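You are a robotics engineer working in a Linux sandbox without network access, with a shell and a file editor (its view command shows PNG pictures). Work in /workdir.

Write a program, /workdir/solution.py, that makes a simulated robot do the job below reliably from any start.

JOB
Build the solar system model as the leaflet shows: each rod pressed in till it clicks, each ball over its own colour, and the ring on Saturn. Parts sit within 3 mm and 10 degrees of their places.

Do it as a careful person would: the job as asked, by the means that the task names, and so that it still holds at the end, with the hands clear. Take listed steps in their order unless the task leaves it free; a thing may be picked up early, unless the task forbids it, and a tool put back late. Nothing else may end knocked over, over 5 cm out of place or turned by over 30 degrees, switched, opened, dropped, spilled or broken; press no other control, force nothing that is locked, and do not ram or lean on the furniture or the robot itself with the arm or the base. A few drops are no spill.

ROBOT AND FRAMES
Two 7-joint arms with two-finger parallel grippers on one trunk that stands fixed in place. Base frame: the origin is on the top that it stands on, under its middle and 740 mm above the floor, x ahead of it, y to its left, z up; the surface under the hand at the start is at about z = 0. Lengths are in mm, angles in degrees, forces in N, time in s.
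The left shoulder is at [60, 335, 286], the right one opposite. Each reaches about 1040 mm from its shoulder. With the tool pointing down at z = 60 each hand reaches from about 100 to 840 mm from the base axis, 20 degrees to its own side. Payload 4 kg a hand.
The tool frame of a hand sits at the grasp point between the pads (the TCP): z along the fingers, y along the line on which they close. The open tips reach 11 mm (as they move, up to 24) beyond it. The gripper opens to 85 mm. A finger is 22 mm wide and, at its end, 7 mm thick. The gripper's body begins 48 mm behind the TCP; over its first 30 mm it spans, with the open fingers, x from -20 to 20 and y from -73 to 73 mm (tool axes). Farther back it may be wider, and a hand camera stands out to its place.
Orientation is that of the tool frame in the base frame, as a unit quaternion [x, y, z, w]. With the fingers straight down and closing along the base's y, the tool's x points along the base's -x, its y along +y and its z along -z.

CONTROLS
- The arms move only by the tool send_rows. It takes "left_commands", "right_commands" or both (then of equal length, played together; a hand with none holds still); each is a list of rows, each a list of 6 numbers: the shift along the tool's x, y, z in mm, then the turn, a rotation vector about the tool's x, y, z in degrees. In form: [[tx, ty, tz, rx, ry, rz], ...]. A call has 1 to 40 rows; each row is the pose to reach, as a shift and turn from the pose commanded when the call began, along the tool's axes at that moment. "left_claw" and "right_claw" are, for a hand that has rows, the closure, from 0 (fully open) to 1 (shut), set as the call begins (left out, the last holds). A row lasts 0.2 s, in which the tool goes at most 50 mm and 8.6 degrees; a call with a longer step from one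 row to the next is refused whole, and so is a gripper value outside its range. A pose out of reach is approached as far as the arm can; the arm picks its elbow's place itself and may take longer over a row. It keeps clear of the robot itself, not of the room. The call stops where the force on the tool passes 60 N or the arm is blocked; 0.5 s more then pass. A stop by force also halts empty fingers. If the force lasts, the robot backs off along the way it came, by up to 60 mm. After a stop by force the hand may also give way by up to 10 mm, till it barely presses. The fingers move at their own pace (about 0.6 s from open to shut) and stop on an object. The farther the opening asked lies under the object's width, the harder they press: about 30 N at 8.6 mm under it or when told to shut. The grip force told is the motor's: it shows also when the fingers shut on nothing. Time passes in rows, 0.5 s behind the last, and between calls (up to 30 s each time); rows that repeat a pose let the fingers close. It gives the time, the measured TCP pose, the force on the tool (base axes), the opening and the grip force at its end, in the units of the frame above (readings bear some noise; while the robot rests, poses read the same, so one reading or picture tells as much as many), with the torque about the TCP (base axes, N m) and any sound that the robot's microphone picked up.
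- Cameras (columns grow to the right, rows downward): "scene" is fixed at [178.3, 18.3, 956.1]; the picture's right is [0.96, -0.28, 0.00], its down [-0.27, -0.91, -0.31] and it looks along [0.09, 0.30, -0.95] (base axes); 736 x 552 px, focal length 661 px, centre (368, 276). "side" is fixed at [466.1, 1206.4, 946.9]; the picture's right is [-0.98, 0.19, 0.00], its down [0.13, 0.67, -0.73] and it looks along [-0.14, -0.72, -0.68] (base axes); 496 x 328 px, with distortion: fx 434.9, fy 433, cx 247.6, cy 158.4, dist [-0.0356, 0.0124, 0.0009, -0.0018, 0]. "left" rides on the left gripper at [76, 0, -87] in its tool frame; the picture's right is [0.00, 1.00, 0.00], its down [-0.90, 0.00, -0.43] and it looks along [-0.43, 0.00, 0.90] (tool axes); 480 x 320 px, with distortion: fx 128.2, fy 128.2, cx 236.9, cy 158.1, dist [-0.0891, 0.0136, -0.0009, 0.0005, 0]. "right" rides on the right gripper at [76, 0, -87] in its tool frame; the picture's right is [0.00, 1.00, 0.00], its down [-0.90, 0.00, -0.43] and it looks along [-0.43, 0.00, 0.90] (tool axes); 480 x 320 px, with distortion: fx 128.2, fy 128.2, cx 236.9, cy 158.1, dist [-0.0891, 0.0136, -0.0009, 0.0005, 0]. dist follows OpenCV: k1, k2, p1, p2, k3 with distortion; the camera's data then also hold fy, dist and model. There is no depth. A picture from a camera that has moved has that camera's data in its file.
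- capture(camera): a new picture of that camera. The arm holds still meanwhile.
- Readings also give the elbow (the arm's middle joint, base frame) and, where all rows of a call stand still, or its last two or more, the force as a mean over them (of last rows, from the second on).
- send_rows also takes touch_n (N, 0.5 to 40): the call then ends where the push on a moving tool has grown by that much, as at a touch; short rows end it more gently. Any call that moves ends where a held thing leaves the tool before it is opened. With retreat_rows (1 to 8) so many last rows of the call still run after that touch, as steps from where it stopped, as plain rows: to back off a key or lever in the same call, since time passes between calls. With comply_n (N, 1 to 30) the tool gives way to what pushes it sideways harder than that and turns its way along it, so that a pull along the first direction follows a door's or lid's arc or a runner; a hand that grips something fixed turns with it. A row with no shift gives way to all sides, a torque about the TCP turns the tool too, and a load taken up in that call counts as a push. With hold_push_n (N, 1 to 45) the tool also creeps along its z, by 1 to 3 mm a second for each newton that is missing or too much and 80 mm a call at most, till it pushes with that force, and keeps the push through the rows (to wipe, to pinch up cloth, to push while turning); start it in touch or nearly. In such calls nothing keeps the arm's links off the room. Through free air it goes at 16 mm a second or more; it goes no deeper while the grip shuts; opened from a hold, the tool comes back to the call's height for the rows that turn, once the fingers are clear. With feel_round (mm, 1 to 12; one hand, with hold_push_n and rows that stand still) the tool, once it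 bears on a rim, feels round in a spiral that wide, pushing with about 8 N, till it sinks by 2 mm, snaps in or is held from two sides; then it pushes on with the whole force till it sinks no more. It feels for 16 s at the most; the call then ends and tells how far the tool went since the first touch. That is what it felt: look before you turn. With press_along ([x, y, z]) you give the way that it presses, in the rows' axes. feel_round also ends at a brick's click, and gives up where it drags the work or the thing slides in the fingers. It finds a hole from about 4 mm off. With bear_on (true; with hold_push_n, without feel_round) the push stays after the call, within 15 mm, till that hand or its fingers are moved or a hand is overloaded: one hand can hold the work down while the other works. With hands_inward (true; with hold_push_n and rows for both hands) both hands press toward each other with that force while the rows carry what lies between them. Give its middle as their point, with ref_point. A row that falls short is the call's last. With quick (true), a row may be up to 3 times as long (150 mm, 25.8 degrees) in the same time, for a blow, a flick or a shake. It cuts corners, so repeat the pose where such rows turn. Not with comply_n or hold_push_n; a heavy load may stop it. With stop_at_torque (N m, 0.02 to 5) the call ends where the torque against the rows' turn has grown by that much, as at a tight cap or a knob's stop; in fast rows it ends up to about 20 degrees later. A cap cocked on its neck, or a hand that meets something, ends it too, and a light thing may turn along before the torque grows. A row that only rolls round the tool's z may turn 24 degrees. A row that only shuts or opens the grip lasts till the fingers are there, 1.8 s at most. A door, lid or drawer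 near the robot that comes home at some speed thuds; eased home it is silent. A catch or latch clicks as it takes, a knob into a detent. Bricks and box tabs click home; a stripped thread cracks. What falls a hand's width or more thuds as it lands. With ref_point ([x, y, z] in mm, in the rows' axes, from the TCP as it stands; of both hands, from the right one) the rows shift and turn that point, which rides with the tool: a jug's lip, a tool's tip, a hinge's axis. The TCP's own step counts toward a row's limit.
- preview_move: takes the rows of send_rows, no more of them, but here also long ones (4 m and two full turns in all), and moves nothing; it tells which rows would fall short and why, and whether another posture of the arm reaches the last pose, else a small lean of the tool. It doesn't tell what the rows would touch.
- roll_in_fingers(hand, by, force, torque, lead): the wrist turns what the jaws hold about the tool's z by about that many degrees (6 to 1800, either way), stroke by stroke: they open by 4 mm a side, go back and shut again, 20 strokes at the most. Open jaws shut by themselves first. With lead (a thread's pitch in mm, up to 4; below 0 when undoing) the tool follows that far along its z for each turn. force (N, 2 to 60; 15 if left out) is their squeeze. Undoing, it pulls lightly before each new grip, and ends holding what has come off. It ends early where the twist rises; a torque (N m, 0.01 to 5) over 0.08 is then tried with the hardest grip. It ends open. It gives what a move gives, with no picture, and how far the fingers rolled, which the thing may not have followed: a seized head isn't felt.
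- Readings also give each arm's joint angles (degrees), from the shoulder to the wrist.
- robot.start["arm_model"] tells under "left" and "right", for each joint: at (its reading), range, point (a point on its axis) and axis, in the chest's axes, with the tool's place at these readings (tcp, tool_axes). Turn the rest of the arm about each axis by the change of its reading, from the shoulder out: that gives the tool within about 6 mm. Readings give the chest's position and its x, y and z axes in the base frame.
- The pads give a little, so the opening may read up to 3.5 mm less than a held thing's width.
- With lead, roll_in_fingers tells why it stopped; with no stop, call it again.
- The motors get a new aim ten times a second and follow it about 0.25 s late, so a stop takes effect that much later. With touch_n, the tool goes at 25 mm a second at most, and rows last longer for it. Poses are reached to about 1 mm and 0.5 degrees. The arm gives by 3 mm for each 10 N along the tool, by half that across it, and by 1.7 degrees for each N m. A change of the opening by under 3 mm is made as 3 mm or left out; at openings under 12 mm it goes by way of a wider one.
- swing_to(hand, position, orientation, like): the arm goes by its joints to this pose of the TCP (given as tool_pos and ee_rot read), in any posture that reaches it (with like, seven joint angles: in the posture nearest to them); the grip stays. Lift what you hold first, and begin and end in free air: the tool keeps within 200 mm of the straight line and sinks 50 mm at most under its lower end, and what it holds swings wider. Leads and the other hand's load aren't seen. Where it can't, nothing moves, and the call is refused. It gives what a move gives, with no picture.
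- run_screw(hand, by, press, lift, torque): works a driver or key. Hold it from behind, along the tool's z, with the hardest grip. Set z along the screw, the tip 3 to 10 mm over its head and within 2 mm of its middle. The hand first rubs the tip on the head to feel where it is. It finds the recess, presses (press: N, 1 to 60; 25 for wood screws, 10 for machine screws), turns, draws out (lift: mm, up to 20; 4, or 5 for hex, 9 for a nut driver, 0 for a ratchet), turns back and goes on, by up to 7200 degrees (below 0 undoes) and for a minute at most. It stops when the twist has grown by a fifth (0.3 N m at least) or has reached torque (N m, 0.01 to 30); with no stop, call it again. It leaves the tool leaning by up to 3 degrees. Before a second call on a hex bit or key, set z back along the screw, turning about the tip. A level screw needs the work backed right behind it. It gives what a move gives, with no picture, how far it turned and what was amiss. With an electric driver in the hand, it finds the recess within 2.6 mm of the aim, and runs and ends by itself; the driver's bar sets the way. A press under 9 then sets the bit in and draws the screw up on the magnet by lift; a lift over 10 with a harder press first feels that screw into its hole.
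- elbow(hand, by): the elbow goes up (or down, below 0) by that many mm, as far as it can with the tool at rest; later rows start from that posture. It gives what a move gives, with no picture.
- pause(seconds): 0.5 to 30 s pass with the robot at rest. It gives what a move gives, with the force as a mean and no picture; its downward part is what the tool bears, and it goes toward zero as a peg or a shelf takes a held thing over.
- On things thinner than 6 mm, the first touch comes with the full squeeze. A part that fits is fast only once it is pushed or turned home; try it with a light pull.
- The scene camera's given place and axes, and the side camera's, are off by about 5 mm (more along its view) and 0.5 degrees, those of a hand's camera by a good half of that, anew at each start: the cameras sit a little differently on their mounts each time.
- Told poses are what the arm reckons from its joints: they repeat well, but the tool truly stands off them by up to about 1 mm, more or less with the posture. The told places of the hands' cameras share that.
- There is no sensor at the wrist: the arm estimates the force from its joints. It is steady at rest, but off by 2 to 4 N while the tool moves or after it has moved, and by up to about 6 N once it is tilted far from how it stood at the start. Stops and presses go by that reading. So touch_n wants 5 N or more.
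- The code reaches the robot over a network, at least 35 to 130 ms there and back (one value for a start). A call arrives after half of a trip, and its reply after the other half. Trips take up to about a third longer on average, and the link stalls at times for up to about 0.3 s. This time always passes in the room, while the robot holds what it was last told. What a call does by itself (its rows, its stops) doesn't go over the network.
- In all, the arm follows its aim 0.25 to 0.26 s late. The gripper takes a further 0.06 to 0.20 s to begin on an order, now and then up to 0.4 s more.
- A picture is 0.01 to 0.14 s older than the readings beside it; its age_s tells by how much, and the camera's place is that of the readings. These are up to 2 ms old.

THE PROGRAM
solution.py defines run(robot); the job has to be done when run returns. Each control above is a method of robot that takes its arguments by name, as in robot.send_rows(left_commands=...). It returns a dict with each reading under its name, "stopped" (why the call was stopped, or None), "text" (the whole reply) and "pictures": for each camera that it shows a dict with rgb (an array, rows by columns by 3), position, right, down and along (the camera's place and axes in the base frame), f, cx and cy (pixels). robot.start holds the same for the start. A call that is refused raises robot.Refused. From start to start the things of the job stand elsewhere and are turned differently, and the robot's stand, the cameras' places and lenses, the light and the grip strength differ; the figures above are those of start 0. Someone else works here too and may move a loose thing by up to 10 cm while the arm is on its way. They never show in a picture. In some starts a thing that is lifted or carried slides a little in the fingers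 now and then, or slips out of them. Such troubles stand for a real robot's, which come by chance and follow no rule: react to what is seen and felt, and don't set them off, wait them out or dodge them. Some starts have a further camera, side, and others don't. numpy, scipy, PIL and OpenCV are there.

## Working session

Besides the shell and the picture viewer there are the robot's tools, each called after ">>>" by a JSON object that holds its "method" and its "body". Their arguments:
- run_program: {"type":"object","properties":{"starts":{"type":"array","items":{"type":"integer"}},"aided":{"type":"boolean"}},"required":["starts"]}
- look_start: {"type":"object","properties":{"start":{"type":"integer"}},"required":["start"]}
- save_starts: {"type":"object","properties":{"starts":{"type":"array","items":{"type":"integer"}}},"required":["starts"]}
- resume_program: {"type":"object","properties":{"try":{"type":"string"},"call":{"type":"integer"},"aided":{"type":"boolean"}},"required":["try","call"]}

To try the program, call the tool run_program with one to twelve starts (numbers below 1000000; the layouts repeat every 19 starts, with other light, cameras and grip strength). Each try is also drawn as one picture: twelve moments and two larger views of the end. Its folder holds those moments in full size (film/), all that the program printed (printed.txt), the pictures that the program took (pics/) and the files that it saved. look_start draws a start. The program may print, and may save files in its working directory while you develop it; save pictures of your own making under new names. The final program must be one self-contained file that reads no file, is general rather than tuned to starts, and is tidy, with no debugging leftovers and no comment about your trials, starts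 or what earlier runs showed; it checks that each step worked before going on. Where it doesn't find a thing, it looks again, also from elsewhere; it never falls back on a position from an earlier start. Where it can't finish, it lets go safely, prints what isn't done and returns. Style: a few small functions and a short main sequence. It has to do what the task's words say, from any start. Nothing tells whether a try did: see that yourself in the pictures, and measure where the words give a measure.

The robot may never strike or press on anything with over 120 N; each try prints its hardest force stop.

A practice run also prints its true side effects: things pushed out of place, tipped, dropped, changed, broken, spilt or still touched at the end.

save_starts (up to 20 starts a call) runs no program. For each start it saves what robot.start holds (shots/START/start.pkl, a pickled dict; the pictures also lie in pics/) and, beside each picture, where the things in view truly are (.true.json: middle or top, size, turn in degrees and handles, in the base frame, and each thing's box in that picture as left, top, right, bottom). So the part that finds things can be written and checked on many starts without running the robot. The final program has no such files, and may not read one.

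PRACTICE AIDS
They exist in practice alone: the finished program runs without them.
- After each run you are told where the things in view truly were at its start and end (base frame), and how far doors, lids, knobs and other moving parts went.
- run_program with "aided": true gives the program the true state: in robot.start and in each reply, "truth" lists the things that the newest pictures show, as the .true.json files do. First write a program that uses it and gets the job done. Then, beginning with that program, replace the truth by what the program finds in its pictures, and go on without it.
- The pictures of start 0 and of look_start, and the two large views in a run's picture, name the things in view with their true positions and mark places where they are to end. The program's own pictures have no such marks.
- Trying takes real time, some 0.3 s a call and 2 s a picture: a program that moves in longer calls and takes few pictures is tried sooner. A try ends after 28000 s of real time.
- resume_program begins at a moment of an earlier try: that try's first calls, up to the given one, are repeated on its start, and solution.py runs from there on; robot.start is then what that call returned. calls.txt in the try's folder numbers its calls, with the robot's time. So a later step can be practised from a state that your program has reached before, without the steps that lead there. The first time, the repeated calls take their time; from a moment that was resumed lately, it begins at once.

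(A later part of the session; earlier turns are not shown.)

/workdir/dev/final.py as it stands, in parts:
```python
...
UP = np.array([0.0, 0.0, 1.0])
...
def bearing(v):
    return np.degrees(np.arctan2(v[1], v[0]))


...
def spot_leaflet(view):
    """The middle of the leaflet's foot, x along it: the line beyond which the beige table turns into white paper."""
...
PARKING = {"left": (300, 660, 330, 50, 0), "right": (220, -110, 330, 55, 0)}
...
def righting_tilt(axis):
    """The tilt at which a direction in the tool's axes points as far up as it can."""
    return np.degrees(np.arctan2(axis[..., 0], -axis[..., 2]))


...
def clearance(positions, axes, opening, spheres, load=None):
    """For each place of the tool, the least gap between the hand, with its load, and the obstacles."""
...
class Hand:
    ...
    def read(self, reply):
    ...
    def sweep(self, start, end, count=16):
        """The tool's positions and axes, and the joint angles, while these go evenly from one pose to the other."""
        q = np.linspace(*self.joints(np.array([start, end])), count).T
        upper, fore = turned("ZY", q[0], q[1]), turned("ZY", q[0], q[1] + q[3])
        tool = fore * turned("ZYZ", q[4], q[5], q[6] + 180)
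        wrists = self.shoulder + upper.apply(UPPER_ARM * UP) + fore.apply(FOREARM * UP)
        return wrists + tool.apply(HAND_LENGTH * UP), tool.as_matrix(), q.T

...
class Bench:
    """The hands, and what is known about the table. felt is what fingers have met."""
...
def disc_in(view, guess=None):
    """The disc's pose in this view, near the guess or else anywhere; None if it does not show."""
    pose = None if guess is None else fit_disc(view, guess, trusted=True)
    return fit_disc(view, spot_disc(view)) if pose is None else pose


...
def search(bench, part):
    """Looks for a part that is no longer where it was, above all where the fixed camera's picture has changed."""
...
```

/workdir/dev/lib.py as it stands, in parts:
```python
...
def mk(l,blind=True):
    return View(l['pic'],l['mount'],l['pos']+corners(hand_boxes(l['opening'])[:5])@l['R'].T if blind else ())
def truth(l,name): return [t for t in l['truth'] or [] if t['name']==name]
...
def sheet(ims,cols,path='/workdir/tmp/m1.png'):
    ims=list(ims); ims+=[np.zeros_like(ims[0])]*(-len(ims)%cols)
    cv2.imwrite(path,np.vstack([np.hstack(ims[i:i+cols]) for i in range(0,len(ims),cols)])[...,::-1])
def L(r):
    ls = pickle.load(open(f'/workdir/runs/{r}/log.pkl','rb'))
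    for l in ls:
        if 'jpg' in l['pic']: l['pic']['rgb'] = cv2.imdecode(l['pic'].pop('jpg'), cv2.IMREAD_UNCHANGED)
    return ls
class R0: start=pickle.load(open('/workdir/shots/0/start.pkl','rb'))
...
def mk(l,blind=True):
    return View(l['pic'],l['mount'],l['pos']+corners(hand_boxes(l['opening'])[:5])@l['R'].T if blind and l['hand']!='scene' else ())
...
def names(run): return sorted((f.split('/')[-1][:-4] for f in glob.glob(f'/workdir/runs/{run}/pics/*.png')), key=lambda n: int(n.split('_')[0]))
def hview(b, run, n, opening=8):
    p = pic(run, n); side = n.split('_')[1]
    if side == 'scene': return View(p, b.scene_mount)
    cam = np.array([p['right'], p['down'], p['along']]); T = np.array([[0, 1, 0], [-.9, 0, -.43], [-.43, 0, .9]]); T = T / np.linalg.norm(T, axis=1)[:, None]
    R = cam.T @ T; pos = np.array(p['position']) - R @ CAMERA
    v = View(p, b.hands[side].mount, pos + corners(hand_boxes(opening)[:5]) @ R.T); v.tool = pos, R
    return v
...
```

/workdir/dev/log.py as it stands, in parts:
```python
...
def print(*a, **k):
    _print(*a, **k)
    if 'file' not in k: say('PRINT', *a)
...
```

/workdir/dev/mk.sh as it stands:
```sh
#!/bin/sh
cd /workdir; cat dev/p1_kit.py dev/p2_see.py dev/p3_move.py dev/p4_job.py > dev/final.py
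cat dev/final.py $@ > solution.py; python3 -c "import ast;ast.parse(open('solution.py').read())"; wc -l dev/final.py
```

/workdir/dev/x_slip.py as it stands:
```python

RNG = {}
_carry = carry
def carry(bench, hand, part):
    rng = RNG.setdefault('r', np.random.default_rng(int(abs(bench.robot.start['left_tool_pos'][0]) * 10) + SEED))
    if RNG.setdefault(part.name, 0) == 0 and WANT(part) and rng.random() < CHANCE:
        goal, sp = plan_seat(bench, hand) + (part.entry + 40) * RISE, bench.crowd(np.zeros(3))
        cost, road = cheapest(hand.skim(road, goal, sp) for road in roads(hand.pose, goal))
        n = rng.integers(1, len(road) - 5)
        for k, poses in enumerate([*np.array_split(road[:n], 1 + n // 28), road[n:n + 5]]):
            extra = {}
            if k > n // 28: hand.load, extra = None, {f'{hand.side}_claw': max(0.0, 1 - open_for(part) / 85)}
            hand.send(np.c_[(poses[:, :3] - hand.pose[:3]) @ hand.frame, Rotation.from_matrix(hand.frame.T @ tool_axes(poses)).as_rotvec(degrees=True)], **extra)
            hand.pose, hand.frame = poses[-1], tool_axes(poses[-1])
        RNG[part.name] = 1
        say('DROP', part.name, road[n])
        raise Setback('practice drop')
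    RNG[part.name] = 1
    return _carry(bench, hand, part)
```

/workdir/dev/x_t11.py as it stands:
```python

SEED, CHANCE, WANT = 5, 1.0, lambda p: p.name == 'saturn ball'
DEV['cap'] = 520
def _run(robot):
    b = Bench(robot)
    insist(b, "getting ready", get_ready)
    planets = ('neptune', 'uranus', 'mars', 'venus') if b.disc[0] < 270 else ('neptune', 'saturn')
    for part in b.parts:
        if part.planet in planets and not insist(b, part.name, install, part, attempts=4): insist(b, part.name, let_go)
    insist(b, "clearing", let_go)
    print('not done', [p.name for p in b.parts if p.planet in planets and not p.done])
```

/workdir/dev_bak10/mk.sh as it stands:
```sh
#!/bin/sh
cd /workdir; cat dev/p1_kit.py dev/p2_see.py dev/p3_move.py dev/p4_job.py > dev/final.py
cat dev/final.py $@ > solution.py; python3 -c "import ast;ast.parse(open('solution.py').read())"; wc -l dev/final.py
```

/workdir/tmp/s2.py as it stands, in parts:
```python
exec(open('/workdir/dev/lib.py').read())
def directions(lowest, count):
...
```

```bash
cd /workdir; for s in 312 311 304 305 309; do echo == $s elbow $(grep -c ELBOW runs/046_start$s/trace.txt); sed -n '/DROP/,/== ring/p' runs/046_start$s/trace.txt | grep "hole\|took\|hops\|put \|PRINT\|turn [lr]" | sed 's/array//; s/  */ /g' | cut -c1-150; done; echo; sed -n '/DROP/,/== ring/p' runs/046_start302/trace.txt | grep -v "via\|ELBOW" | cut -c1-150
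```

```text
== 312 elbow 1
[135 286] PRINT saturn ball: practice drop
[158 333] hole 6v dark 0.22 tilt 95 [-0.84, -0.53, -0.09] believed [0.0, 0.0, 1.0] true (([-0.4, -0.6, 0.4]), 0)
[176 368] took left [122.3 118.3 67.8 285. -10. ] open 42.8 hold [0.9 0. 8.4] -10.0
[186 392] hops (0.4,0.3)-0.2
== 311 elbow 1
[150 319] PRINT saturn ball: practice drop
[175 357] hole 6v dark 0.21 tilt 97 [0.51, 0.85, -0.12] believed [0.0, 0.0, 1.0] true (([ 0.1, -0.3, 0.8]), 0)
[192 387] took right [342.7 341.1 81.5 105. 35. ] open 43.2 hold [-3.5 -0. 8.4] 35.1
[211 432] hops (0.1,0.4)1.2
== 304 elbow 1
[139 306] PRINT saturn ball: practice drop
[163 352] hole 6v dark 0.93 tilt 127 [-0.74, -0.3, -0.6] believed [0.0, 0.0, 1.0] true (([-0.7, -0.3, 0.3]), 127)
[163 352] turn right [280.3 138.3 25.7 180. -20. ] 52.0
[174 372] turn right [280.5 138.1 25.7 180. -20. ] 52.0
[181 383] took right [280.5 138.1 55.7 180. -20. ] open 35.5 hold [-0.5 0. 10.2] 109.1
[193 412] put [282.7 524.5 72. 105. 52. ] [280.9 532.5 20.4] [-0.5, 0.69, 0.52]
[213 446] hole 6v dark 0.08 tilt 55 [-0.56, -0.6, 0.58] believed [-0.5, 0.69, 0.52] true (([-0.4, -0.4, 0.4]), 41)
[213 446] turn left [292.7 510.5 26. 52.5 -8. ] -38.0
[222 458] turn left [292.6 510.6 26.2 52.5 -8. ] -38.0
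[229 469] took left [292.6 510.6 56.2 52.5 -8. ] open 43.5 hold [ 2.2 -0. 8.1] -44.2
[237 488] hops (-0.5,0.7)5.5 (0.3,0.4)1.0n
== 305 elbow 11
[145 310] PRINT saturn ball: practice drop
[172 360] hole 6v dark 0.79 tilt 165 [-0.09, 0.24, -0.97] believed [0.0, 0.0, 1.0] true (([ 2. , 0.9, -1.3]), 164)
[172 360] turn right [158.1 168.5 38.2 112.5 -2. ] 52.0
[180 375] turn right [163.1 167.5 38.8 112.5 -2. ] 52.0
[186 385] took right [163.1 167.5 68.8 112.5 -2. ] open 43.0 hold [-1.9 0. 13.7] 163.1
[198 415] put [459.4 456.6 94. 90. 52. ] [459.5 466.7 39.1] [0.0, 0.94, -0.35]
[222 461] hole 6v dark 0.72 tilt 125 [0.15, 0.81, -0.57] believed [0.0, 0.94, -0.35] true (([ 0.1, -0. , -0.4]), 128)
[222 461] turn left [459.2 469.5 49.3 82.5 -2. ] 52.0
[233 478] turn left [459.1 469. 49.3 82.5 -2. ] 52.0
[241 490] took left [459.1 469. 79.3 82.5 -2. ] open 43.8 hold [-2.7 -0. 8.2] 122.8
[256 523] put [636.2 526.2 73.1 285. 52. ] [637.5 520.9 21. ] [0.2, -0.92, 0.33]
[280 571] hole 6v dark 0.13 tilt 95 [-0.97, -0.21, -0.09] believed [0.2, -0.92, 0.33] true (([0.5, 0.7, 0. ]), 40)
[280 571] turn left [628. 564. 25.9 97.5 -26. ] 23.0
[288 590] turn left [631. 560. 25.9 97.5 -26. ] 23.0
[295 601] took left [631. 560. 55.9 97.5 -26. ] open 42.7 hold [0.1 0. 7.7] 22.7
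[307 628] hops (0.1,0.2)14.7 (0.1,1.1)-0.2n
== 309 elbow 8
[171 336] PRINT saturn ball: practice drop
[199 380] hole 6v dark 0.99 tilt 147 [-0.26, 0.47, -0.84] believed [0.0, 0.0, 1.0] true (([ 0.5, 1.1, -0.8]), 144)
[199 380] turn right [226.3 200.4 25.5 52.5 -8. ] 52.0
[208 395] turn right [225.8 200.9 25.8 52.5 -8. ] 52.0
[215 406] took right [225.8 200.9 55.8 52.5 -8. ] open 38.8 hold [-1.8 -0. 7.9] 157.7
[223 428] put [459.2 460.8 95.4 90. 52. ] [459.1 467. 44.2] [-0.49, 0.84, -0.23]
[245 470] hole 6v dark 0.66 tilt 128 [-0.75, 0.25, -0.61] believed [-0.49, 0.84, -0.23] true (([1.7, 2.9, 0.9]), 127)
[245 470] turn left [455.6 469.5 49.4 247.5 -38. ] 52.0
[254 483] turn left [457.9 462.5 49.4 240. -38. ] 52.0
[261 494] took left [457.9 462.5 79.4 240. -38. ] open 35.6 hold [-0.3 0. 11.3] 127.3
[276 528] put [513.5 656.1 82.2 150. 52. ] [505.8 660.3 30. ] [-0.14, 0.98, 0.16]
[300 566] hole 6v dark 0.58 tilt 145 [0.27, 0.51, -0.82] believed [-0.14, 0.98, 0.16] true (([ 0.5, 0.2, -0.9]), 144)
[300 566] turn left [496.5 683.2 25.4 90. -38. ] 52.0
[303 577] turn left [497.7 682.3 25.4 90. -38. ] 52.0
[310 588] took left [497.7 682.3 55.4 90. -38. ] open 42.5 hold [-0.5 -0. 10.1] 110.2
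[322 616] put [622.1 547.1 69.3 300. 52. ] [626.2 541.8 17.8] [0.18, -0.84, 0.51]
[346 661] hole 6v dark 0.21 tilt 70 [0.64, 0.68, 0.35] believed [0.18, -0.84, 0.51] true (([-0.4, 0.4, 0.1]), 40)
[346 661] turn left [622.2 557.9 26. 352.5 4. ] -38.0
[356 679] turn left [622.1 557.5 26.1 352.5 4. ] -38.0
[363 691] took left [622.1 557.5 56.1 352.5 4. ] open 43.7 hold [1.8 0. 9.2] -39.8
[371 711] hops (-0.3,-0.1)-1.3

[167 336] DROP saturn ball [257.  183.5 109.7 151.5   8.2]
[167 336] PRINT saturn ball: practice drop
[170 345] == saturn ball
[171 345]    disc [-0.4 -0.3  1.9  0.3]
[172 345]    search 0.53 [304. 138.  17.] [0.0, 0.0, 1.0] (array([ 1.,  0., -2.]), 166)
[173 353]    ! heard: thud, thud, thud
[192 382] PRINT saturn ball: it is not where it was thought to be
[195 390] == saturn ball
[196 390]    disc [-0.4 -0.3  1.9  0.3]
[197 390]    search 0.24 [457. 456.  41.] [0.0, 0.0, 1.0] (array([ 335., -218.,  -21.]), 167)
[199 393]    search 0.21 [448. 453.  41.] [0.0, 0.0, 1.0] (array([ 344., -215.,  -21.]), 167)
[201 396]    search 0.28 [196. 183.  29.] [0.0, 0.0, 1.0] (array([596.,  55.,  -9.]), 167)
[204 402]    search 0.25 [547. -48.  17.] [0.0, 0.0, 1.0] (array([245., 286.,   3.]), 167)
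[206 405]    search 0.19 [400. 219.  17.] [0.0, 0.0, 1.0] (array([392.,  19.,   3.]), 167)
[231 450] PRINT saturn ball: it is not where it was thought to be
[234 460] == saturn ball
[235 460]    disc [-0.4 -0.3  2.   0.3]
[236 460]    search 0.23 [457. 456.  41.] [0.0, 0.0, 1.0] (array([ 335., -218.,  -21.]), 167)
[238 463]    search 0.21 [448. 453.  41.] [0.0, 0.0, 1.0] (array([ 344., -215.,  -21.]), 167)
[240 466]    search 0.33 [142. 237.  29.] [0.0, 0.0, 1.0] (array([650.,   1.,  -9.]), 167)
[257 510] PRINT saturn ball: it is not where it was thought to be
[260 518] == ring
```

View /workdir/runs/046_start302/film.png

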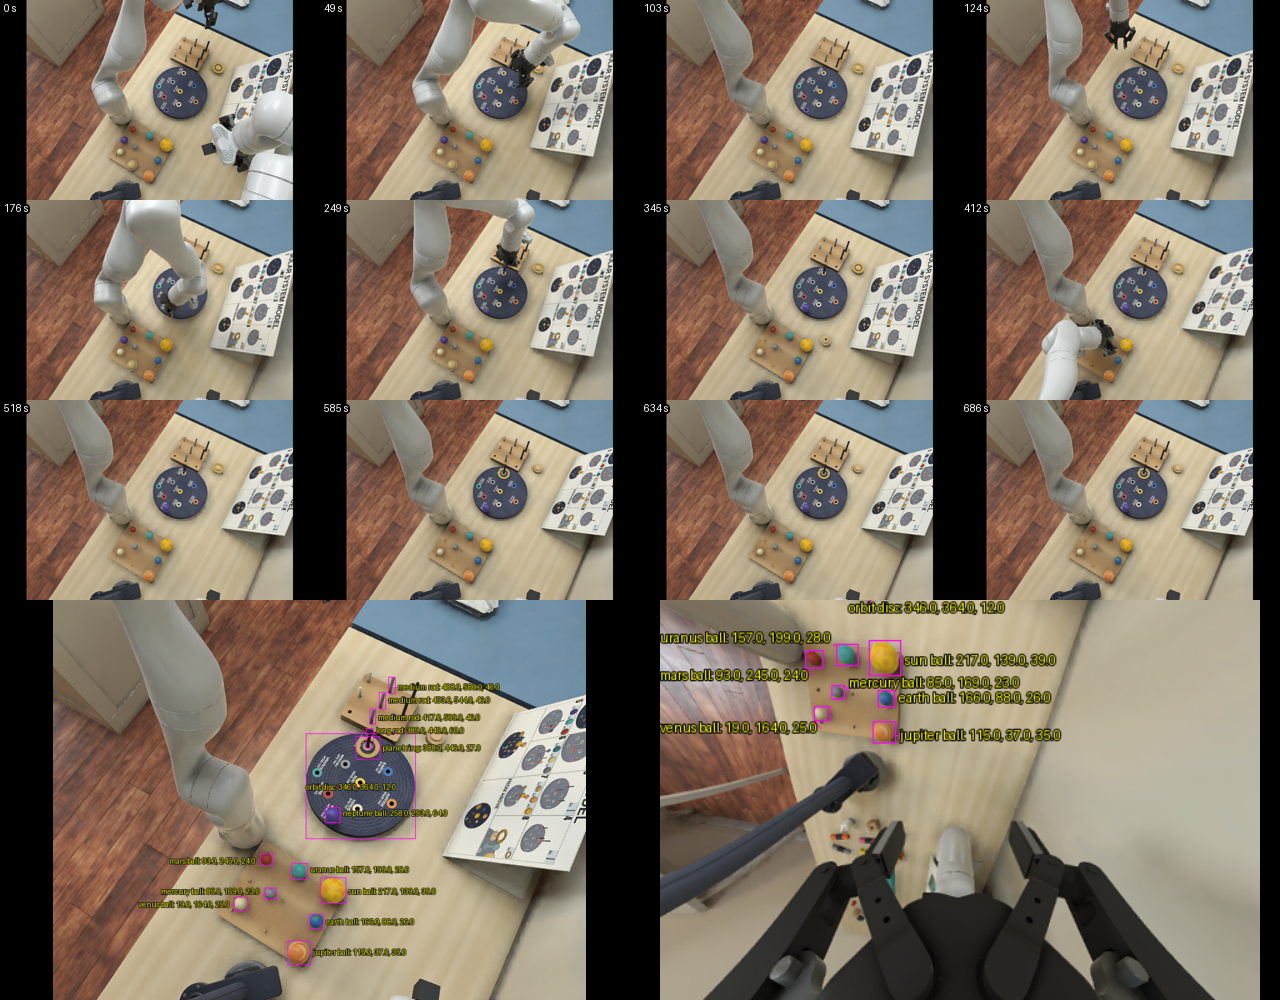

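```bash
cd /workdir; sed -n '160,178p' runs/046_start302/calls.txt; awk -F'[][ ]' '$2>=140 && $2<=192' runs/046_start302/trace.txt | cut -c1-170; cat > tmp/s1.py <<'E'
exec(open('/workdir/dev/lib.py').read())
ls=L('046_start302'); ims=[]
for l in ls:
    if 125<l['call']<186:
        print(l['call'],l['hand'],l['pos'], None if l['R'] is None else (bearing(np.cross(UP,l['R'][:,1])).round(), righting_tilt(UP@l['R']).round()), spot_leaflet(mk(l)) if l['hand']=='scene' else '', l['leaflet'])
        im=cv2.resize(np.array(l['pic']['rgb']),(360,250)); cv2.putText(im,str(l['call']),(3,14),0,.5,(255,0,255),1); ims.append(im)
sheet(ims,4)
E
python3 tmp/s1.py
```

```text
160 318.6 s send_rows
161 321.4 s send_rows
162 322.6 s send_rows
163 324.4 s send_rows
164 325.8 s send_rows
165 326.8 s send_rows
166 334.4 s send_rows
167 336.0 s send_rows
168 337.6 s send_rows
169 339.2 s send_rows
170 344.7 s swing_to
171 344.8 s capture
172 345.0 s capture
173 352.8 s swing_to
174 352.9 s capture
175 354.1 s send_rows
176 360.6 s swing_to
177 361.6 s send_rows
178 361.7 s capture
[141 284]    took right [ 48.4 206.5  68.7 150.   35. ] open 32.1 hold [-3.7  0.  11.2] 34.9
[147 296]    fit 1v score 0.92 sup 0.84 [259.  291.5 122.1]  moved [ 0.4 -0.5  0.2] true (array([ 0. ,  0.5, -0.1]), 1)
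[147 296]    disc [-0.4  0.2  0.4 -0.1]
[147 296]    seat [259.9 291.   75.  135.   34.9]
[149 303]    hops (0.1,0.2)0.4
[152 306]    fit 1v score 0.92 sup 0.97 [257.8 293.   63.7]  moved [-0.1  0.1 -0. ] true (array([ 0.2, -0. ,  0.3]), 0)
[152 306] == saturn ball
[158 315]    fit 2v score 0.48 sup 0.59 [ 57.5 100.1  28.9]  moved [-0.1  1.  -0.1] true (array([-2.5, -2.1,  1.1]), 0)
[165 327]    took right [ 59.1 101.   67.6 210.   35. ] open 42.4 hold [-3.6 -0.   7.9] 35.2
[167 336] DROP saturn ball [257.  183.5 109.7 151.5   8.2]
[167 336] PRINT saturn ball: practice drop
[170 345] == saturn ball
[171 345]    disc [-0.4 -0.3  1.9  0.3]
[172 345]    search 0.53 [304. 138.  17.] [0.0, 0.0, 1.0] (array([ 1.,  0., -2.]), 166)
[173 353]    ! heard: thud, thud, thud
[192 382] PRINT saturn ball: it is not where it was thought to be
129 right [111.8 227.7  75.5] (np.float64(157.0), np.float64(35.0))  [531.7 256.5   0.   53. ]
132 right [ 75.2 118.7  99.7] (np.float64(158.0), np.float64(35.0))  [531.7 256.5   0.   53. ]
135 right [101.7 183.4  99.6] (np.float64(158.0), np.float64(35.0))  [531.7 256.5   0.   53. ]
147 right [261.  289.6 133.3] (np.float64(135.0), np.float64(35.0))  [531.7 256.5   0.   53. ]
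152 right [260.2 290.7 120.1] (np.float64(135.0), np.float64(35.0))  [531.7 256.5   0.   53. ]
156 right [148.5 108.2 157.2] (np.float64(-143.0), np.float64(35.0))  [531.7 256.5   0.   53. ]
158 right [113.  138.1 126.2] (np.float64(-143.0), np.float64(35.0))  [531.7 256.5   0.   53. ]
171 scene None None [529.2 253.3   0.   53. ] [531.7 256.5   0.   53. ]
172 scene None None [529.2 253.3   0.   53. ] [531.7 256.5   0.   53. ]
174 right [335.6 106.   95.1] (np.float64(135.0), np.float64(30.0))  [531.7 256.5   0.   53. ]
178 right [270.9 124.4  65.4] (np.float64(-158.0), np.float64(-36.0))  [531.7 256.5   0.   53. ]
182 right [297.6 161.1  71.5] (np.float64(105.0), np.float64(-24.0))  [531.7 256.5   0.   53. ]
185 right [326.6 167.5  99.3] (np.float64(52.0), np.float64(-24.0))  [531.7 256.5   0.   53. ]
```

View /workdir/tmp/m1.png

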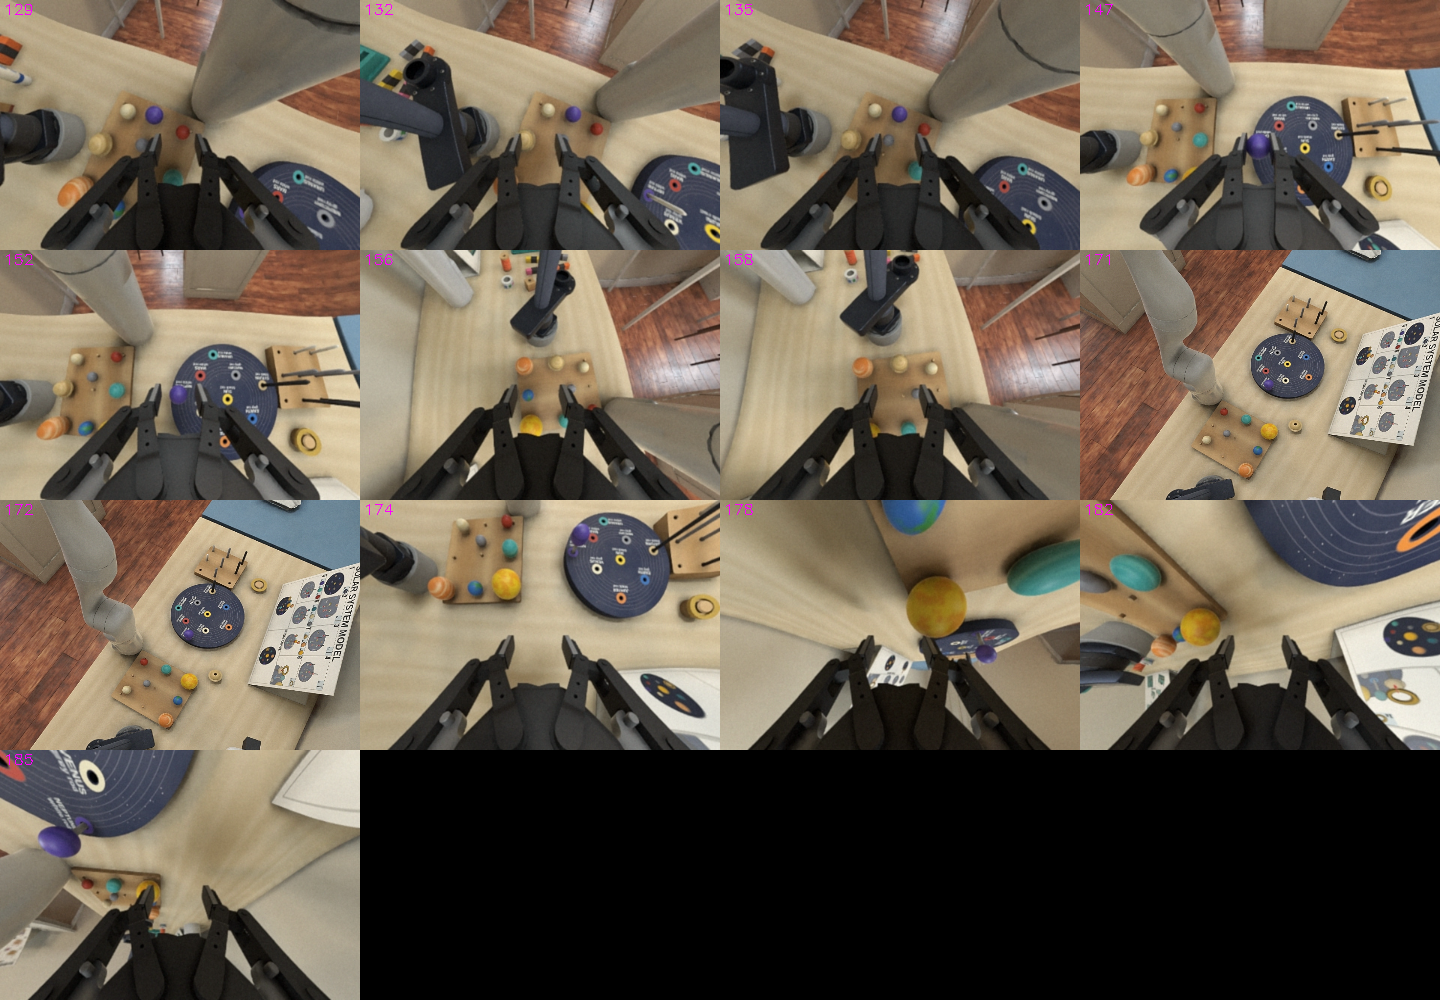

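```bash
cd /workdir; cat > tmp/s1.py <<'E'
exec(open('/workdir/dev/lib.py').read())
b=Bench(R0); h=b.hands['right']
P,A,Q=h.sweep(np.array(PARKING['right'],float),np.array([335.6,106,95.1,135,30.]),12)
print(P[:,2]); print(np.array([clearance(P[i:i+1],A[i:i+1],58,np.array([[305,138,18,22.]]))[0] for i in range(12)]))
for l in L('046_start302'):
    if 170<l['call']<200: print(l['call'],[(t['centre'],t['tilt']) for t in truth(l,'saturn ball')])
E
python3 tmp/s1.py
```

```text
[330.  315.2 299.3 282.2 263.9 244.3 223.4 200.9 176.9 151.3 124.1  95.1]
[116.7 124.8 116.5 108.5 100.9  93.5  86.2  79.   71.6  63.9  56.   47.9]
171 [([305.0, 138.0, 15.0], 166)]
172 [([305.0, 138.0, 15.0], 166)]
174 [([792.0, 238.0, 20.0], 167)]
178 [([792.0, 238.0, 20.0], 167)]
182 [([792.0, 238.0, 20.0], 167)]
185 [([792.0, 238.0, 20.0], 167)]
188 [([792.0, 238.0, 20.0], 167)]
192 [([792.0, 238.0, 20.0], 167)]
196 [([792.0, 238.0, 20.0], 167)]
197 [([792.0, 238.0, 20.0], 167)]
199 [([792.0, 238.0, 20.0], 167)]
```

```bash
cd /workdir; cat > tmp/s1.py <<'E'
exec(open('/workdir/dev/lib.py').read())
run='043_start312'; b=Bench(R0)
for n in [n for n in names(run) if 'scene' in n][:6]: print(n, disc_in(hview(b,run,n)))
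E
python3 tmp/s1.py; sed -n '1,60p' runs/043_start312/calls.txt | awk '{printf "%s:%s ", $1, substr($4,1,3)}'; sed -i "s/SEED, CHANCE, WANT = 5, 1.0/SEED, CHANCE, WANT = 5, 0.0/" dev/x_t11.py; sh dev/mk.sh dev/log.py dev/x_slip.py dev/x_t11.py
```

```text
000_scene [315.9 336.8  23.  223.4  -0.1   0.2]
005_scene [315.9 336.8  23.  223.4  -0.1   0.2]
006_scene [315.9 336.8  23.  223.4  -0.1   0.1]
039_scene [251.2 407.2  22.9 225.2  -0.2   0. ]
040_scene [251.2 407.2  22.9 225.2  -0.1   0.1]
070_scene [251.2 407.2  22.9 225.2  -0.2   0.1]
1:swi 2:swi 3:cap 4:cap 5:swi 6:cap 7:swi 8:cap 9:swi 10:cap 11:swi 12:cap 13:swi 14:cap 15:swi 16:swi 17:cap 18:swi 19:cap 20:swi 21:cap 22:swi 23:cap 24:swi 25:cap 26:sen 27:sen 28:swi 29:cap 30:cap 31:swi 32:cap 33:swi 34:cap 35:swi 36:cap 37:swi 38:cap 39:swi 40:cap 41:swi 42:swi 43:cap 44:swi 45:cap 46:swi 47:cap 48:swi 49:cap 50:swi 51:cap 52:swi 53:cap 54:cap 55:sen 56:swi 57:cap 58:swi 59:sen 60:cap 1648 dev/final.py
```

>>> {"method": "resume_program", "body": {"try": "043_start312", "call": 30, "aided": true}}

```text
start 312: the program ran to its end; ended at 1023 s after 512 calls; force stops 0; side effects: none; picture: runs/047_start312/film.png
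truly, at the start (base frame, mm): orbit disc middle [322.0, 338.0, 12.0], turned -137.0 degrees; sun ball middle [217.0, 139.0, 39.0], turned -135.0 degrees; mercury ball middle [121.0, 147.0, 23.0], turned -146.0 degrees; venus ball middle [18.0, 162.0, 25.0], turned -130.0 degrees; earth ball middle [166.0, 88.0, 26.0], turned -135.0 degrees; mars ball middle [105.0, 247.0, 24.0], turned -143.0 degrees; jupiter ball middle [115.0, 37.0, 35.0], turned -135.0 degrees; saturn ball middle [55.0, 98.0, 30.0], turned -135.0 degrees; uranus ball middle [157.0, 199.0, 28.0], turned -135.0 degrees; neptune ball middle [46.0, 209.0, 28.0], turned -135.0 degrees; planet ring middle [562.0, 435.0, 17.0], turned 135.0 degrees; long rod middle [460.0, 467.0, 57.0], turned 135.0 degrees; medium rod middle [417.0, 509.0, 46.0], turned 135.0 degrees; medium rod middle [453.0, 544.0, 46.0], turned 135.0 degrees; medium rod middle [488.0, 580.0, 46.0], turned 135.0 degrees; short rod middle [375.0, 552.0, 35.0], turned 135.0 degrees
truly, at the end (base frame, mm): orbit disc middle [257.0, 409.0, 12.0], turned -135.0 degrees; sun ball middle [217.0, 139.0, 39.0], turned -135.0 degrees; mercury ball middle [121.0, 147.0, 23.0], turned -146.0 degrees; venus ball middle [236.0, 348.0, 86.0], turned 140.0 degrees; earth ball middle [166.0, 88.0, 26.0], turned -135.0 degrees; mars ball middle [178.0, 399.0, 64.0], turned 21.0 degrees; jupiter ball middle [115.0, 37.0, 35.0], turned -135.0 degrees; saturn ball middle [55.0, 98.0, 30.0], turned -135.0 degrees; uranus ball middle [164.0, 455.0, 64.0], turned -165.0 degrees; neptune ball middle [173.0, 335.0, 65.0], turned -59.0 degrees; planet ring middle [562.0, 435.0, 17.0], turned 135.0 degrees; long rod middle [460.0, 467.0, 57.0], turned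 135.0 degrees; medium rod middle [417.0, 509.0, 46.0], turned 135.0 degrees; medium rod middle [235.0, 347.0, 49.0], turned 68.0 degrees; medium rod middle [488.0, 580.0, 46.0], turned 135.0 degrees; short rod middle [173.0, 335.0, 39.0], turned 0.0 degrees
white rod of mars: it did not go home
white rod of mars: it did not click, so it is tried the other way up
not done []
end 956 s real, cpu 122
```

```bash
cd /workdir; grep "==\|press\|hops\|took\|PRINT\|  ! \|put \|seat\|fit" runs/047_start312/trace.txt | sed 's/array//; s/  */ /g' | cut -c1-190
```

```text
[27 192] == white rod of neptune
[36 214] fit 3v score 0.72 sup 1.00 [373.4 552.8 35. ] moved [-1.8 1.2 -0. ] true (([ 1.6, -0.8, 0. ]), 0)
[44 226] took left [368.5 557.7 92.1 135. -33. ] open 8.0 hold [ 9. -0. 26.4] -32.9
[47 235] ! left hand out of reach, approached as far as the arm can: row 1
[49 238] ! left hand out of reach, approached as far as the arm can: row 1
[52 242] seat [179.8 334.7 65. 0. -32.9]
[66 260] hops (0.0,-0.2)14.4 (-0.1,1.4)14.5 (-1.5,0.4)14.5 (0.1,0.3)13.9 (2.6,0.2)0.9
[80 277] press [ 0. -25.] 11.5/-2 -1.5/0 -2.6/6 -2.7/12 -2.9/22 -3.0/28 -3.1/34 -3.3/43 -3.7/48 -4.1/54 9.7/-3
[80 277] == white rod of uranus
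[90 291] fit 3v score 0.75 sup 0.99 [408.6 587.8 35. ] moved [ 1. 0.9 -0. ] true None
[97 303] took left [409.6 591.6 92.3 75. -20. ] open 8.0 hold [ 6. -0. 27.2] -19.9
[102 314] seat [167.2 458.5 65.6 52.5 -19.9]
[104 320] hops (0.1,0.2)0.7
[111 329] ! heard: snap
[112 330] press [ 52.5 -20. ] 12.6/-3 -0.2/2 -0.5/9 -1.7/14 10.4/-3
[112 330] == white rod of mars
[122 344] fit 3v score 0.76 sup 0.89 [445.3 623.1 35. ] moved [-0.6 -0.7 0. ] true None
[130 356] took left [447.9 627.7 92.4 60. -26. ] open 8.0 hold [ 7. -0. 26.3] -26.2
[136 368] seat [183.5 399.6 64.7 15. -26.2]
[147 385] hops (0.4,0.2)12.6 (0.2,-0.0)12.7 (-0.1,0.4)12.2 (0.0,1.0)1.0
[161 401] press [ 15. -25.] 11.8/-2 -2.1/1 -2.4/9 -3.4/12 -3.6/18 -3.7/24 -3.8/34 -4.3/40 -4.4/45 -4.5/55 9.1/-3
[161 401] PRINT white rod of mars: it did not go home
[164 407] == white rod of mars
[184 455] fit 4v score 0.66 sup 0.86 [177.9 399.1 38.2] moved [ 0.6 -1.2 0.2] true None
[194 466] fit 3v score 0.63 sup 0.88 [177.9 399.4 38.2] moved [-2. 1.3 0.2] true None
[206 480] press [ 15. -25.] 17.2/-2 -2.4/3 -2.5/6 -2.8/16 -2.9/22 -3.1/28 -3.3/37 -3.4/43 -3.5/50 9.5/-4
[206 480] PRINT white rod of mars: it did not click, so it is tried the other way up
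[209 486] == white rod of mars
[228 513] fit 4v score 0.70 sup 0.95 [178. 399.1 38.2] moved [ 1.1 -2.3 0.2] true None
[236 522] fit 3v score 0.59 sup 0.85 [178.4 398.8 38.7] moved [0.1 0.5 0.7] true None
[244 533] took left [196.5 409.3 98.2 30. -38. ] open 8.0 hold [ 1.2 -0. 35.8] 142.0
[248 546] ! left hand out of reach, approached as far as the arm can: row 1
[250 549] ! left hand out of reach, approached as far as the arm can: row 1
[256 562] put [452.7 682.4 70.5 330. 52. ] [478. 667.9 4.3] [0.87, -0.5, -0.0]
[279 604] fit 4v score 0.61 sup 0.86 [476.7 667.3 5.6] [-0.87, 0.49, -0.0] moved [ 0.8 -1.1 1.6] true None
[288 624] took left [497.5 655.5 57.2 -29.6 -38. ] open 8.0 hold [-4.7 0. 32.8] 51.8
[291 633] ! left hand out of reach, approached as far as the arm can: row 1
[293 637] ! left hand out of reach, approached as far as the arm can: row 1
[296 644] hops (0.4,-0.3)-2.9n
[299 650] put [439.3 645.3 103. 285. 52. ] [445.6 622.8 35.2] [0.0, 0.0, 1.0]
[319 690] fit 4v score 0.77 sup 0.91 [445.2 622.6 35.3] moved [0.6 0.8 0.3] true None
[330 707] fit 3v score 0.76 sup 0.95 [445.3 623. 34.2] moved [-0.4 -1.6 -0.8] true None
[338 718] took left [448.2 628. 92.4 60. -26. ] open 8.0 hold [ 7.3 -0. 27.3] -26.0
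[344 730] seat [183.4 400.2 65.7 22.5 -26. ]
[346 737] hops (0.6,0.4)-1.1
[360 753] press [ 22.5 -25. ] 11.8/-1 -1.0/4 -1.3/8 -3.3/15 -3.4/20 -3.5/29 -3.6/35 -3.6/41 -3.7/50 -3.8/56 9.9/-2
[360 753] == grey rod of venus
[372 768] fit 3v score 0.68 sup 0.93 [452.3 545.2 46. ] moved [-0.7 -2.3 -0. ] true (([ 0.7, -1.2, 0. ]), 0)
[379 778] took left [452.6 546.2 100.6 75. -14. ] open 8.0 hold [ 4.6 0. 24.5] -14.2
[385 791] seat [237.1 347.3 73.8 7.5 -14.2]
[387 798] hops (-0.3,0.4)1.1
[394 807] ! heard: snap
[395 808] press [ 7.5 -15. ] 13.3/-4 0.5/3 0.4/8 -0.7/13 11.8/-3
[395 808] == neptune ball
[406 824] fit 3v score 0.88 sup 0.97 [ 45.8 208.1 27.8] moved [-0.6 0. 0.4] true (([0.2, 0.9, 0.2]), 0)
[413 835] took left [ 46.6 205.2 69. 285. -30. ] open 32.0 hold [ 2.8 0. 10.9] -30.1
[418 846] fit 1v score 0.88 sup 1.00 [172.6 334.8 121.6] moved [-1. -0.1 -0.4] true (([0.4, 0.2, 0.4]), 0)
[418 846] seat [177. 334.4 74.5 0. -30.1]
[420 852] hops (-0.3,0.7)1.3
[423 855] fit 1v score 0.88 sup 1.00 [172.6 334.6 64.5] moved [-0.3 0.3 0.8] true (([0.4, 0.4, 0.5]), 0)
[423 855] == uranus ball
[435 875] fit 3v score 0.94 sup 0.98 [157.2 199.8 28.2] moved [-0.2 -0.6 0.3] true (([-0.2, -0.8, -0.2]), 0)
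[443 886] took right [159.7 198.7 68.9 157.5 30. ] open 33.6 hold [-2.7 -0. 11. ] 30.1
[448 897] fit 1v score 0.94 sup 0.94 [165.5 454.6 123.6] moved [ 0.9 -0.3 0.4] true (([-0.5, 0.4, 0.4]), 0)
[448 897] seat [166.1 452.8 74.9 127.5 30.1]
[450 904] hops (0.4,0.1)-0.4
[453 907] fit 1v score 0.94 sup 1.00 [165. 455.4 64.1] moved [-0.1 0.4 0.1] true (([-1. , -0.4, -0.1]), 0)
[453 907] == mars ball
[463 932] fit 3v score 0.81 sup 0.93 [104.6 246.2 23.9] moved [-0.2 -0.8 0.3] true (([0.4, 0.8, 0.1]), 1)
[469 941] took left [107.3 239.6 68.8 292.5 -39. ] open 25.6 hold [ 3.8 0. 16.1] -38.9
[473 952] ! left hand out of reach, approached as far as the arm can: row 1
[475 955] ! left hand out of reach, approached as far as the arm can: row 1
[477 958] ! left hand out of reach, approached as far as the arm can: row 1
[479 959] fit 1v score 0.81 sup 0.83 [179.3 397.7 118. ] moved [ 0.3 -0.3 -0.2] true (([-0.3, 0.3, 1. ]), 1)
[479 959] seat [177.1 406.1 79.3 97.5 -38.9]
[481 966] hops (0.7,-0.3)-0.6
[484 969] fit 1v score 0.81 sup 0.97 [178.2 399.1 63.7] moved [-0.1 0.4 -0.7] true (([-0.2, -0.1, 0.3]), 0)
[484 969] == venus ball
[490 982] fit 2v score 0.74 sup 0.98 [ 17.8 162.9 24.9] moved [-0.2 -0.3 0.3] true (([ 0.2, -0.9, 0.1]), 0)
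[497 992] took right [ 21.6 161.8 69.4 165. 25. ] open 27.6 hold [-2.8 0. 14.5] 24.9
[502 1005] ! right hand out of reach, approached as far as the arm can: row 1
[504 1008] fit 1v score 0.74 sup 0.91 [236. 346.2 141.4] moved [ 0.6 -1. 0.2] true (([-1. , 0.8, 0.6]), 0)
[504 1008] seat [234.2 345.1 100.6 75. 24.9]
[506 1014] hops (0.4,0.6)-0.2n
[509 1017] fit 1v score 0.74 sup 0.94 [235.8 348.3 86.2] moved [ 0.1 0.8 -0. ] true (([ 0.2, -0.3, -0.2]), 0)
[512 1023] PRINT not done []
[512 1023] PRINT end 956 s real, cpu 122
```

```bash
cd /workdir; python3 - <<'E'
import glob,re,collections
C=collections.defaultdict(list)
for f in sorted(glob.glob('runs/*/trace.txt')):
    L=open(f).read().split('\n'); snap=False; strayed=False; part=None
    for l in L:
        if '== ' in l:
            p=l.split('== ')[1]; strayed=(p==part); part=p; snap=False
        if 'took' in l: snap=False
        if 'snap' in l or 'click' in l and 'heard' in l: snap=True
        m=re.search(r'press \[\s*(\S+)\s+(\S+?)\s*\] (.*)',l)
        if m:
            t=round(float(m[2])/5)*5; C[(t,strayed,snap)].append((f.split('/')[1],part,m[1],m[3]))
for k in sorted(C): print(k,len(C[k]))
for k in sorted(C):
    if not k[2] and not k[1] or k[0]<=-20:
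        for e in C[k][-7:]: print(k,*e)
E
```

```text
(-25, False, False) 2
(-25, True, False) 2
(-20, False, True) 2
(-20, True, True) 1
(-15, False, True) 51
(-15, True, False) 5
(-15, True, True) 6
(-10, False, True) 82
(-10, True, False) 4
(-10, True, True) 5
(-5, False, False) 1
(-5, False, True) 32
(-5, True, False) 18
(-5, True, True) 4
(0, False, False) 1
(0, False, True) 314
(0, True, False) 20
(0, True, True) 32
(-25, False, False) 047_start312 white rod of neptune 0. 11.5/-2 -1.5/0 -2.6/6 -2.7/12 -2.9/22 -3.0/28 -3.1/34 -3.3/43 -3.7/48 -4.1/54 9.7/-3
(-25, False, False) 047_start312 white rod of mars 15. 11.8/-2 -2.1/1 -2.4/9 -3.4/12 -3.6/18 -3.7/24 -3.8/34 -4.3/40 -4.4/45 -4.5/55 9.1/-3
(-25, True, False) 047_start312 white rod of mars 15. 17.2/-2 -2.4/3 -2.5/6 -2.8/16 -2.9/22 -3.1/28 -3.3/37 -3.4/43 -3.5/50 9.5/-4
(-25, True, False) 047_start312 white rod of mars 22.5 11.8/-1 -1.0/4 -1.3/8 -3.3/15 -3.4/20 -3.5/29 -3.6/35 -3.6/41 -3.7/50 -3.8/56 9.9/-2
(-20, False, True) 015_start2 white rod of uranus 15. 12.5/-3 -0.2/3 -0.5/10 -1.7/15 11.1/-2
(-20, False, True) 047_start312 white rod of uranus 52.5 12.6/-3 -0.2/2 -0.5/9 -1.7/14 10.4/-3
(-20, True, True) 020_start9 white rod of uranus 0. 13.9/1 -1.0/1 -1.4/9 -1.7/15 -1.8/22 -2.0/28 -2.1/36 -2.2/42 -2.4/48 -3.0/56 10.1/-0
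(-5, False, False) 023_start10 white rod of uranus 30. 14.3/-0 44.0/-0 10.2/2 -0.1/2 -0.3/6 -0.6/13 -0.4/20 -0.5/27 -0.6/35 -0.6/41 -0.7/50 -0.7/56 11.5/1
(0, False, False) 040_start247 grey rod of mercury 352.5 14.0/-2 0.0/1 -0.4/5 -0.5/11 -0.3/19 -0.3/24 -0.8/32 -0.8/36 -0.8/44 -0.8/50 12.0/1
```

```bash
cd /workdir; awk '/== /{p=($0~/rod of uranus/)} p' runs/023_start10/trace.txt | grep "==\|press\|hops\|took\|PRINT\|  ! \|put \|DROP" | cut -c1-140 | tail -14; echo; awk '/== /{p=($0~/rod of mercury/)} p' runs/040_start247/trace.txt | grep "==\|press\|hops\|took\|PRINT\|  ! \|put \|DROP" | cut -c1-140 | tail -12; echo; grep -h "press \[.* -15" runs/04[01]*/trace.txt | cut -c1-130 | head -12
```

```text
[5277 9911] == white rod of uranus
[5311 9975]    took left [590.8 561.1  79.8  22.5  -7. ] open 8.0 hold [ 1.4  0.  20.4] -7.1
[5322 9997]    hops (0.0,0.1)0.3
[5338 10016]    press [30. -5.] 14.6/-1 43.7/-2 9.9/0 -0.2/1 -0.3/6 -0.5/15 -0.6/20 -0.7/26 -0.7/34 -0.7/40 -0.8/49 -0.8/55 12.2/-2
[5346 10029]    took left [270.4 393.1  91.6  97.5 -38. ] open 8.0 hold [ 9.9 -0.  22. ] -37.9
[5346 10029] PRINT white rod of uranus: there is no room to set it down
[5353 10046]    put [591.  566.8  97.4  90.  -37.9] [590.7 561.5  29. ] [0.0, 0.0, 1.0]
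[5355 10050] == white rod of uranus
[5389 10113]    took left [590.2 561.7  79.7  22.5  -7. ] open 8.0 hold [ 1.7  0.  20.6] -7.0
[5400 10134]    hops (-0.3,0.1)0.2
[5415 10153]    press [30. -5.] 14.0/-1 44.6/-1 9.6/-1 0.0/3 -0.2/7 -0.2/16 -0.4/21 -0.5/28 -0.5/36 -0.6/42 -0.6/51 12.1/-2
[5423 10166]    took left [270.4 393.1  91.6  97.5 -38. ] open 8.0 hold [ 9.8 -0.  22.2] -37.9
[5423 10166] PRINT white rod of uranus: there is no room to set it down
[5430 10183]    put [591.  566.9  97.7  90.  -37.9] [591.5 561.3  29.2] [0.0, 0.0, 1.0]

[1286 3171]    press [352.5   0. ] 14.0/-2 0.0/1 -0.4/5 -0.5/11 -0.3/19 -0.3/24 -0.8/32 -0.8/36 -0.8/44 -0.8/50 12.0/1
[1286 3171] PRINT grey rod of mercury: it did not click, so it is tried the other way up
[1289 3178] == grey rod of mercury
[1325 3235]    took left [356.1 299.1 112.4 352.5 -38. ] open 8.1 hold [ 4.5 -0.  39.1] 141.9
[1334 3262]    put [610.4 542.1  71.1 285.   52. ] [619.1 510.2   5.5] [0.26, -0.97, 0.0]
[1368 3334]    took left [628.1 484.1  57.2 -75.  -38. ] open 8.1 hold [-7.5 -0.  35.8] 51.9
[1373 3352]    hops (0.5,-0.1)-3.4n
[1376 3358]    put [530.7 560.7 117.9 270.   52. ] [531.3 537.   45.6] [0.0, 0.0, 1.0]
[1417 3432]    took left [531.1 537.  100.7  22.5   0. ] open 8.1 hold [ 0.5  0.  25. ] -0.1
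[1428 3456]    hops (0.3,0.4)12.8 (0.1,0.1)12.8 (-0.2,0.4)1.3
[1436 3466]    ! heard: snap
[1437 3468]    press [352.5   0. ] 14.5/1 0.9/4 0.6/9 0.4/14 -0.5/18 12.1/0

[208 469]    press [  0. -15.] 13.0/0 0.4/1 -1.1/5 11.6/-2
[89 216]    press [  7.5 -15. ] 12.6/-2 0.3/5 -0.1/10 -1.2/16 10.9/-0
[128 277]    press [352.5 -15. ] 13.1/-1 0.3/3 0.0/9 -0.5/17 -1.3/21 10.9/-1
[337 748]    press [  7.5 -15. ] 13.1/-1 0.4/3 0.0/9 -1.1/13 11.1/0
[88 232]    press [ 15. -15.] 12.8/-4 0.5/2 0.0/8 -1.1/14 11.4/-2
[120 288]    press [  0. -15.] 12.7/-3 0.3/3 -0.1/9 -1.1/13 11.1/-3
[181 484]    press [345. -15.] 12.6/-0 0.2/7 -1.1/10 10.8/-0
[210 535]    press [ 22.5 -15. ] 12.7/-1 0.3/6 -1.0/9 11.0/0
[241 588]    press [  7.5 -15. ] 12.5/-1 0.2/6 -1.0/10 10.9/0
[90 230]    press [  7.5 -15. ] 13.2/4 0.4/8 0.3/13 0.0/22 -1.2/25 10.8/-0
[133 283]    press [ 15. -15.] 12.8/-1 0.7/5 0.3/14 -0.7/18 10.7/-2
[168 341]    press [352.5 -15. ] 13.3/-1 0.6/5 0.3/10 -1.0/16 10.6/-1
```

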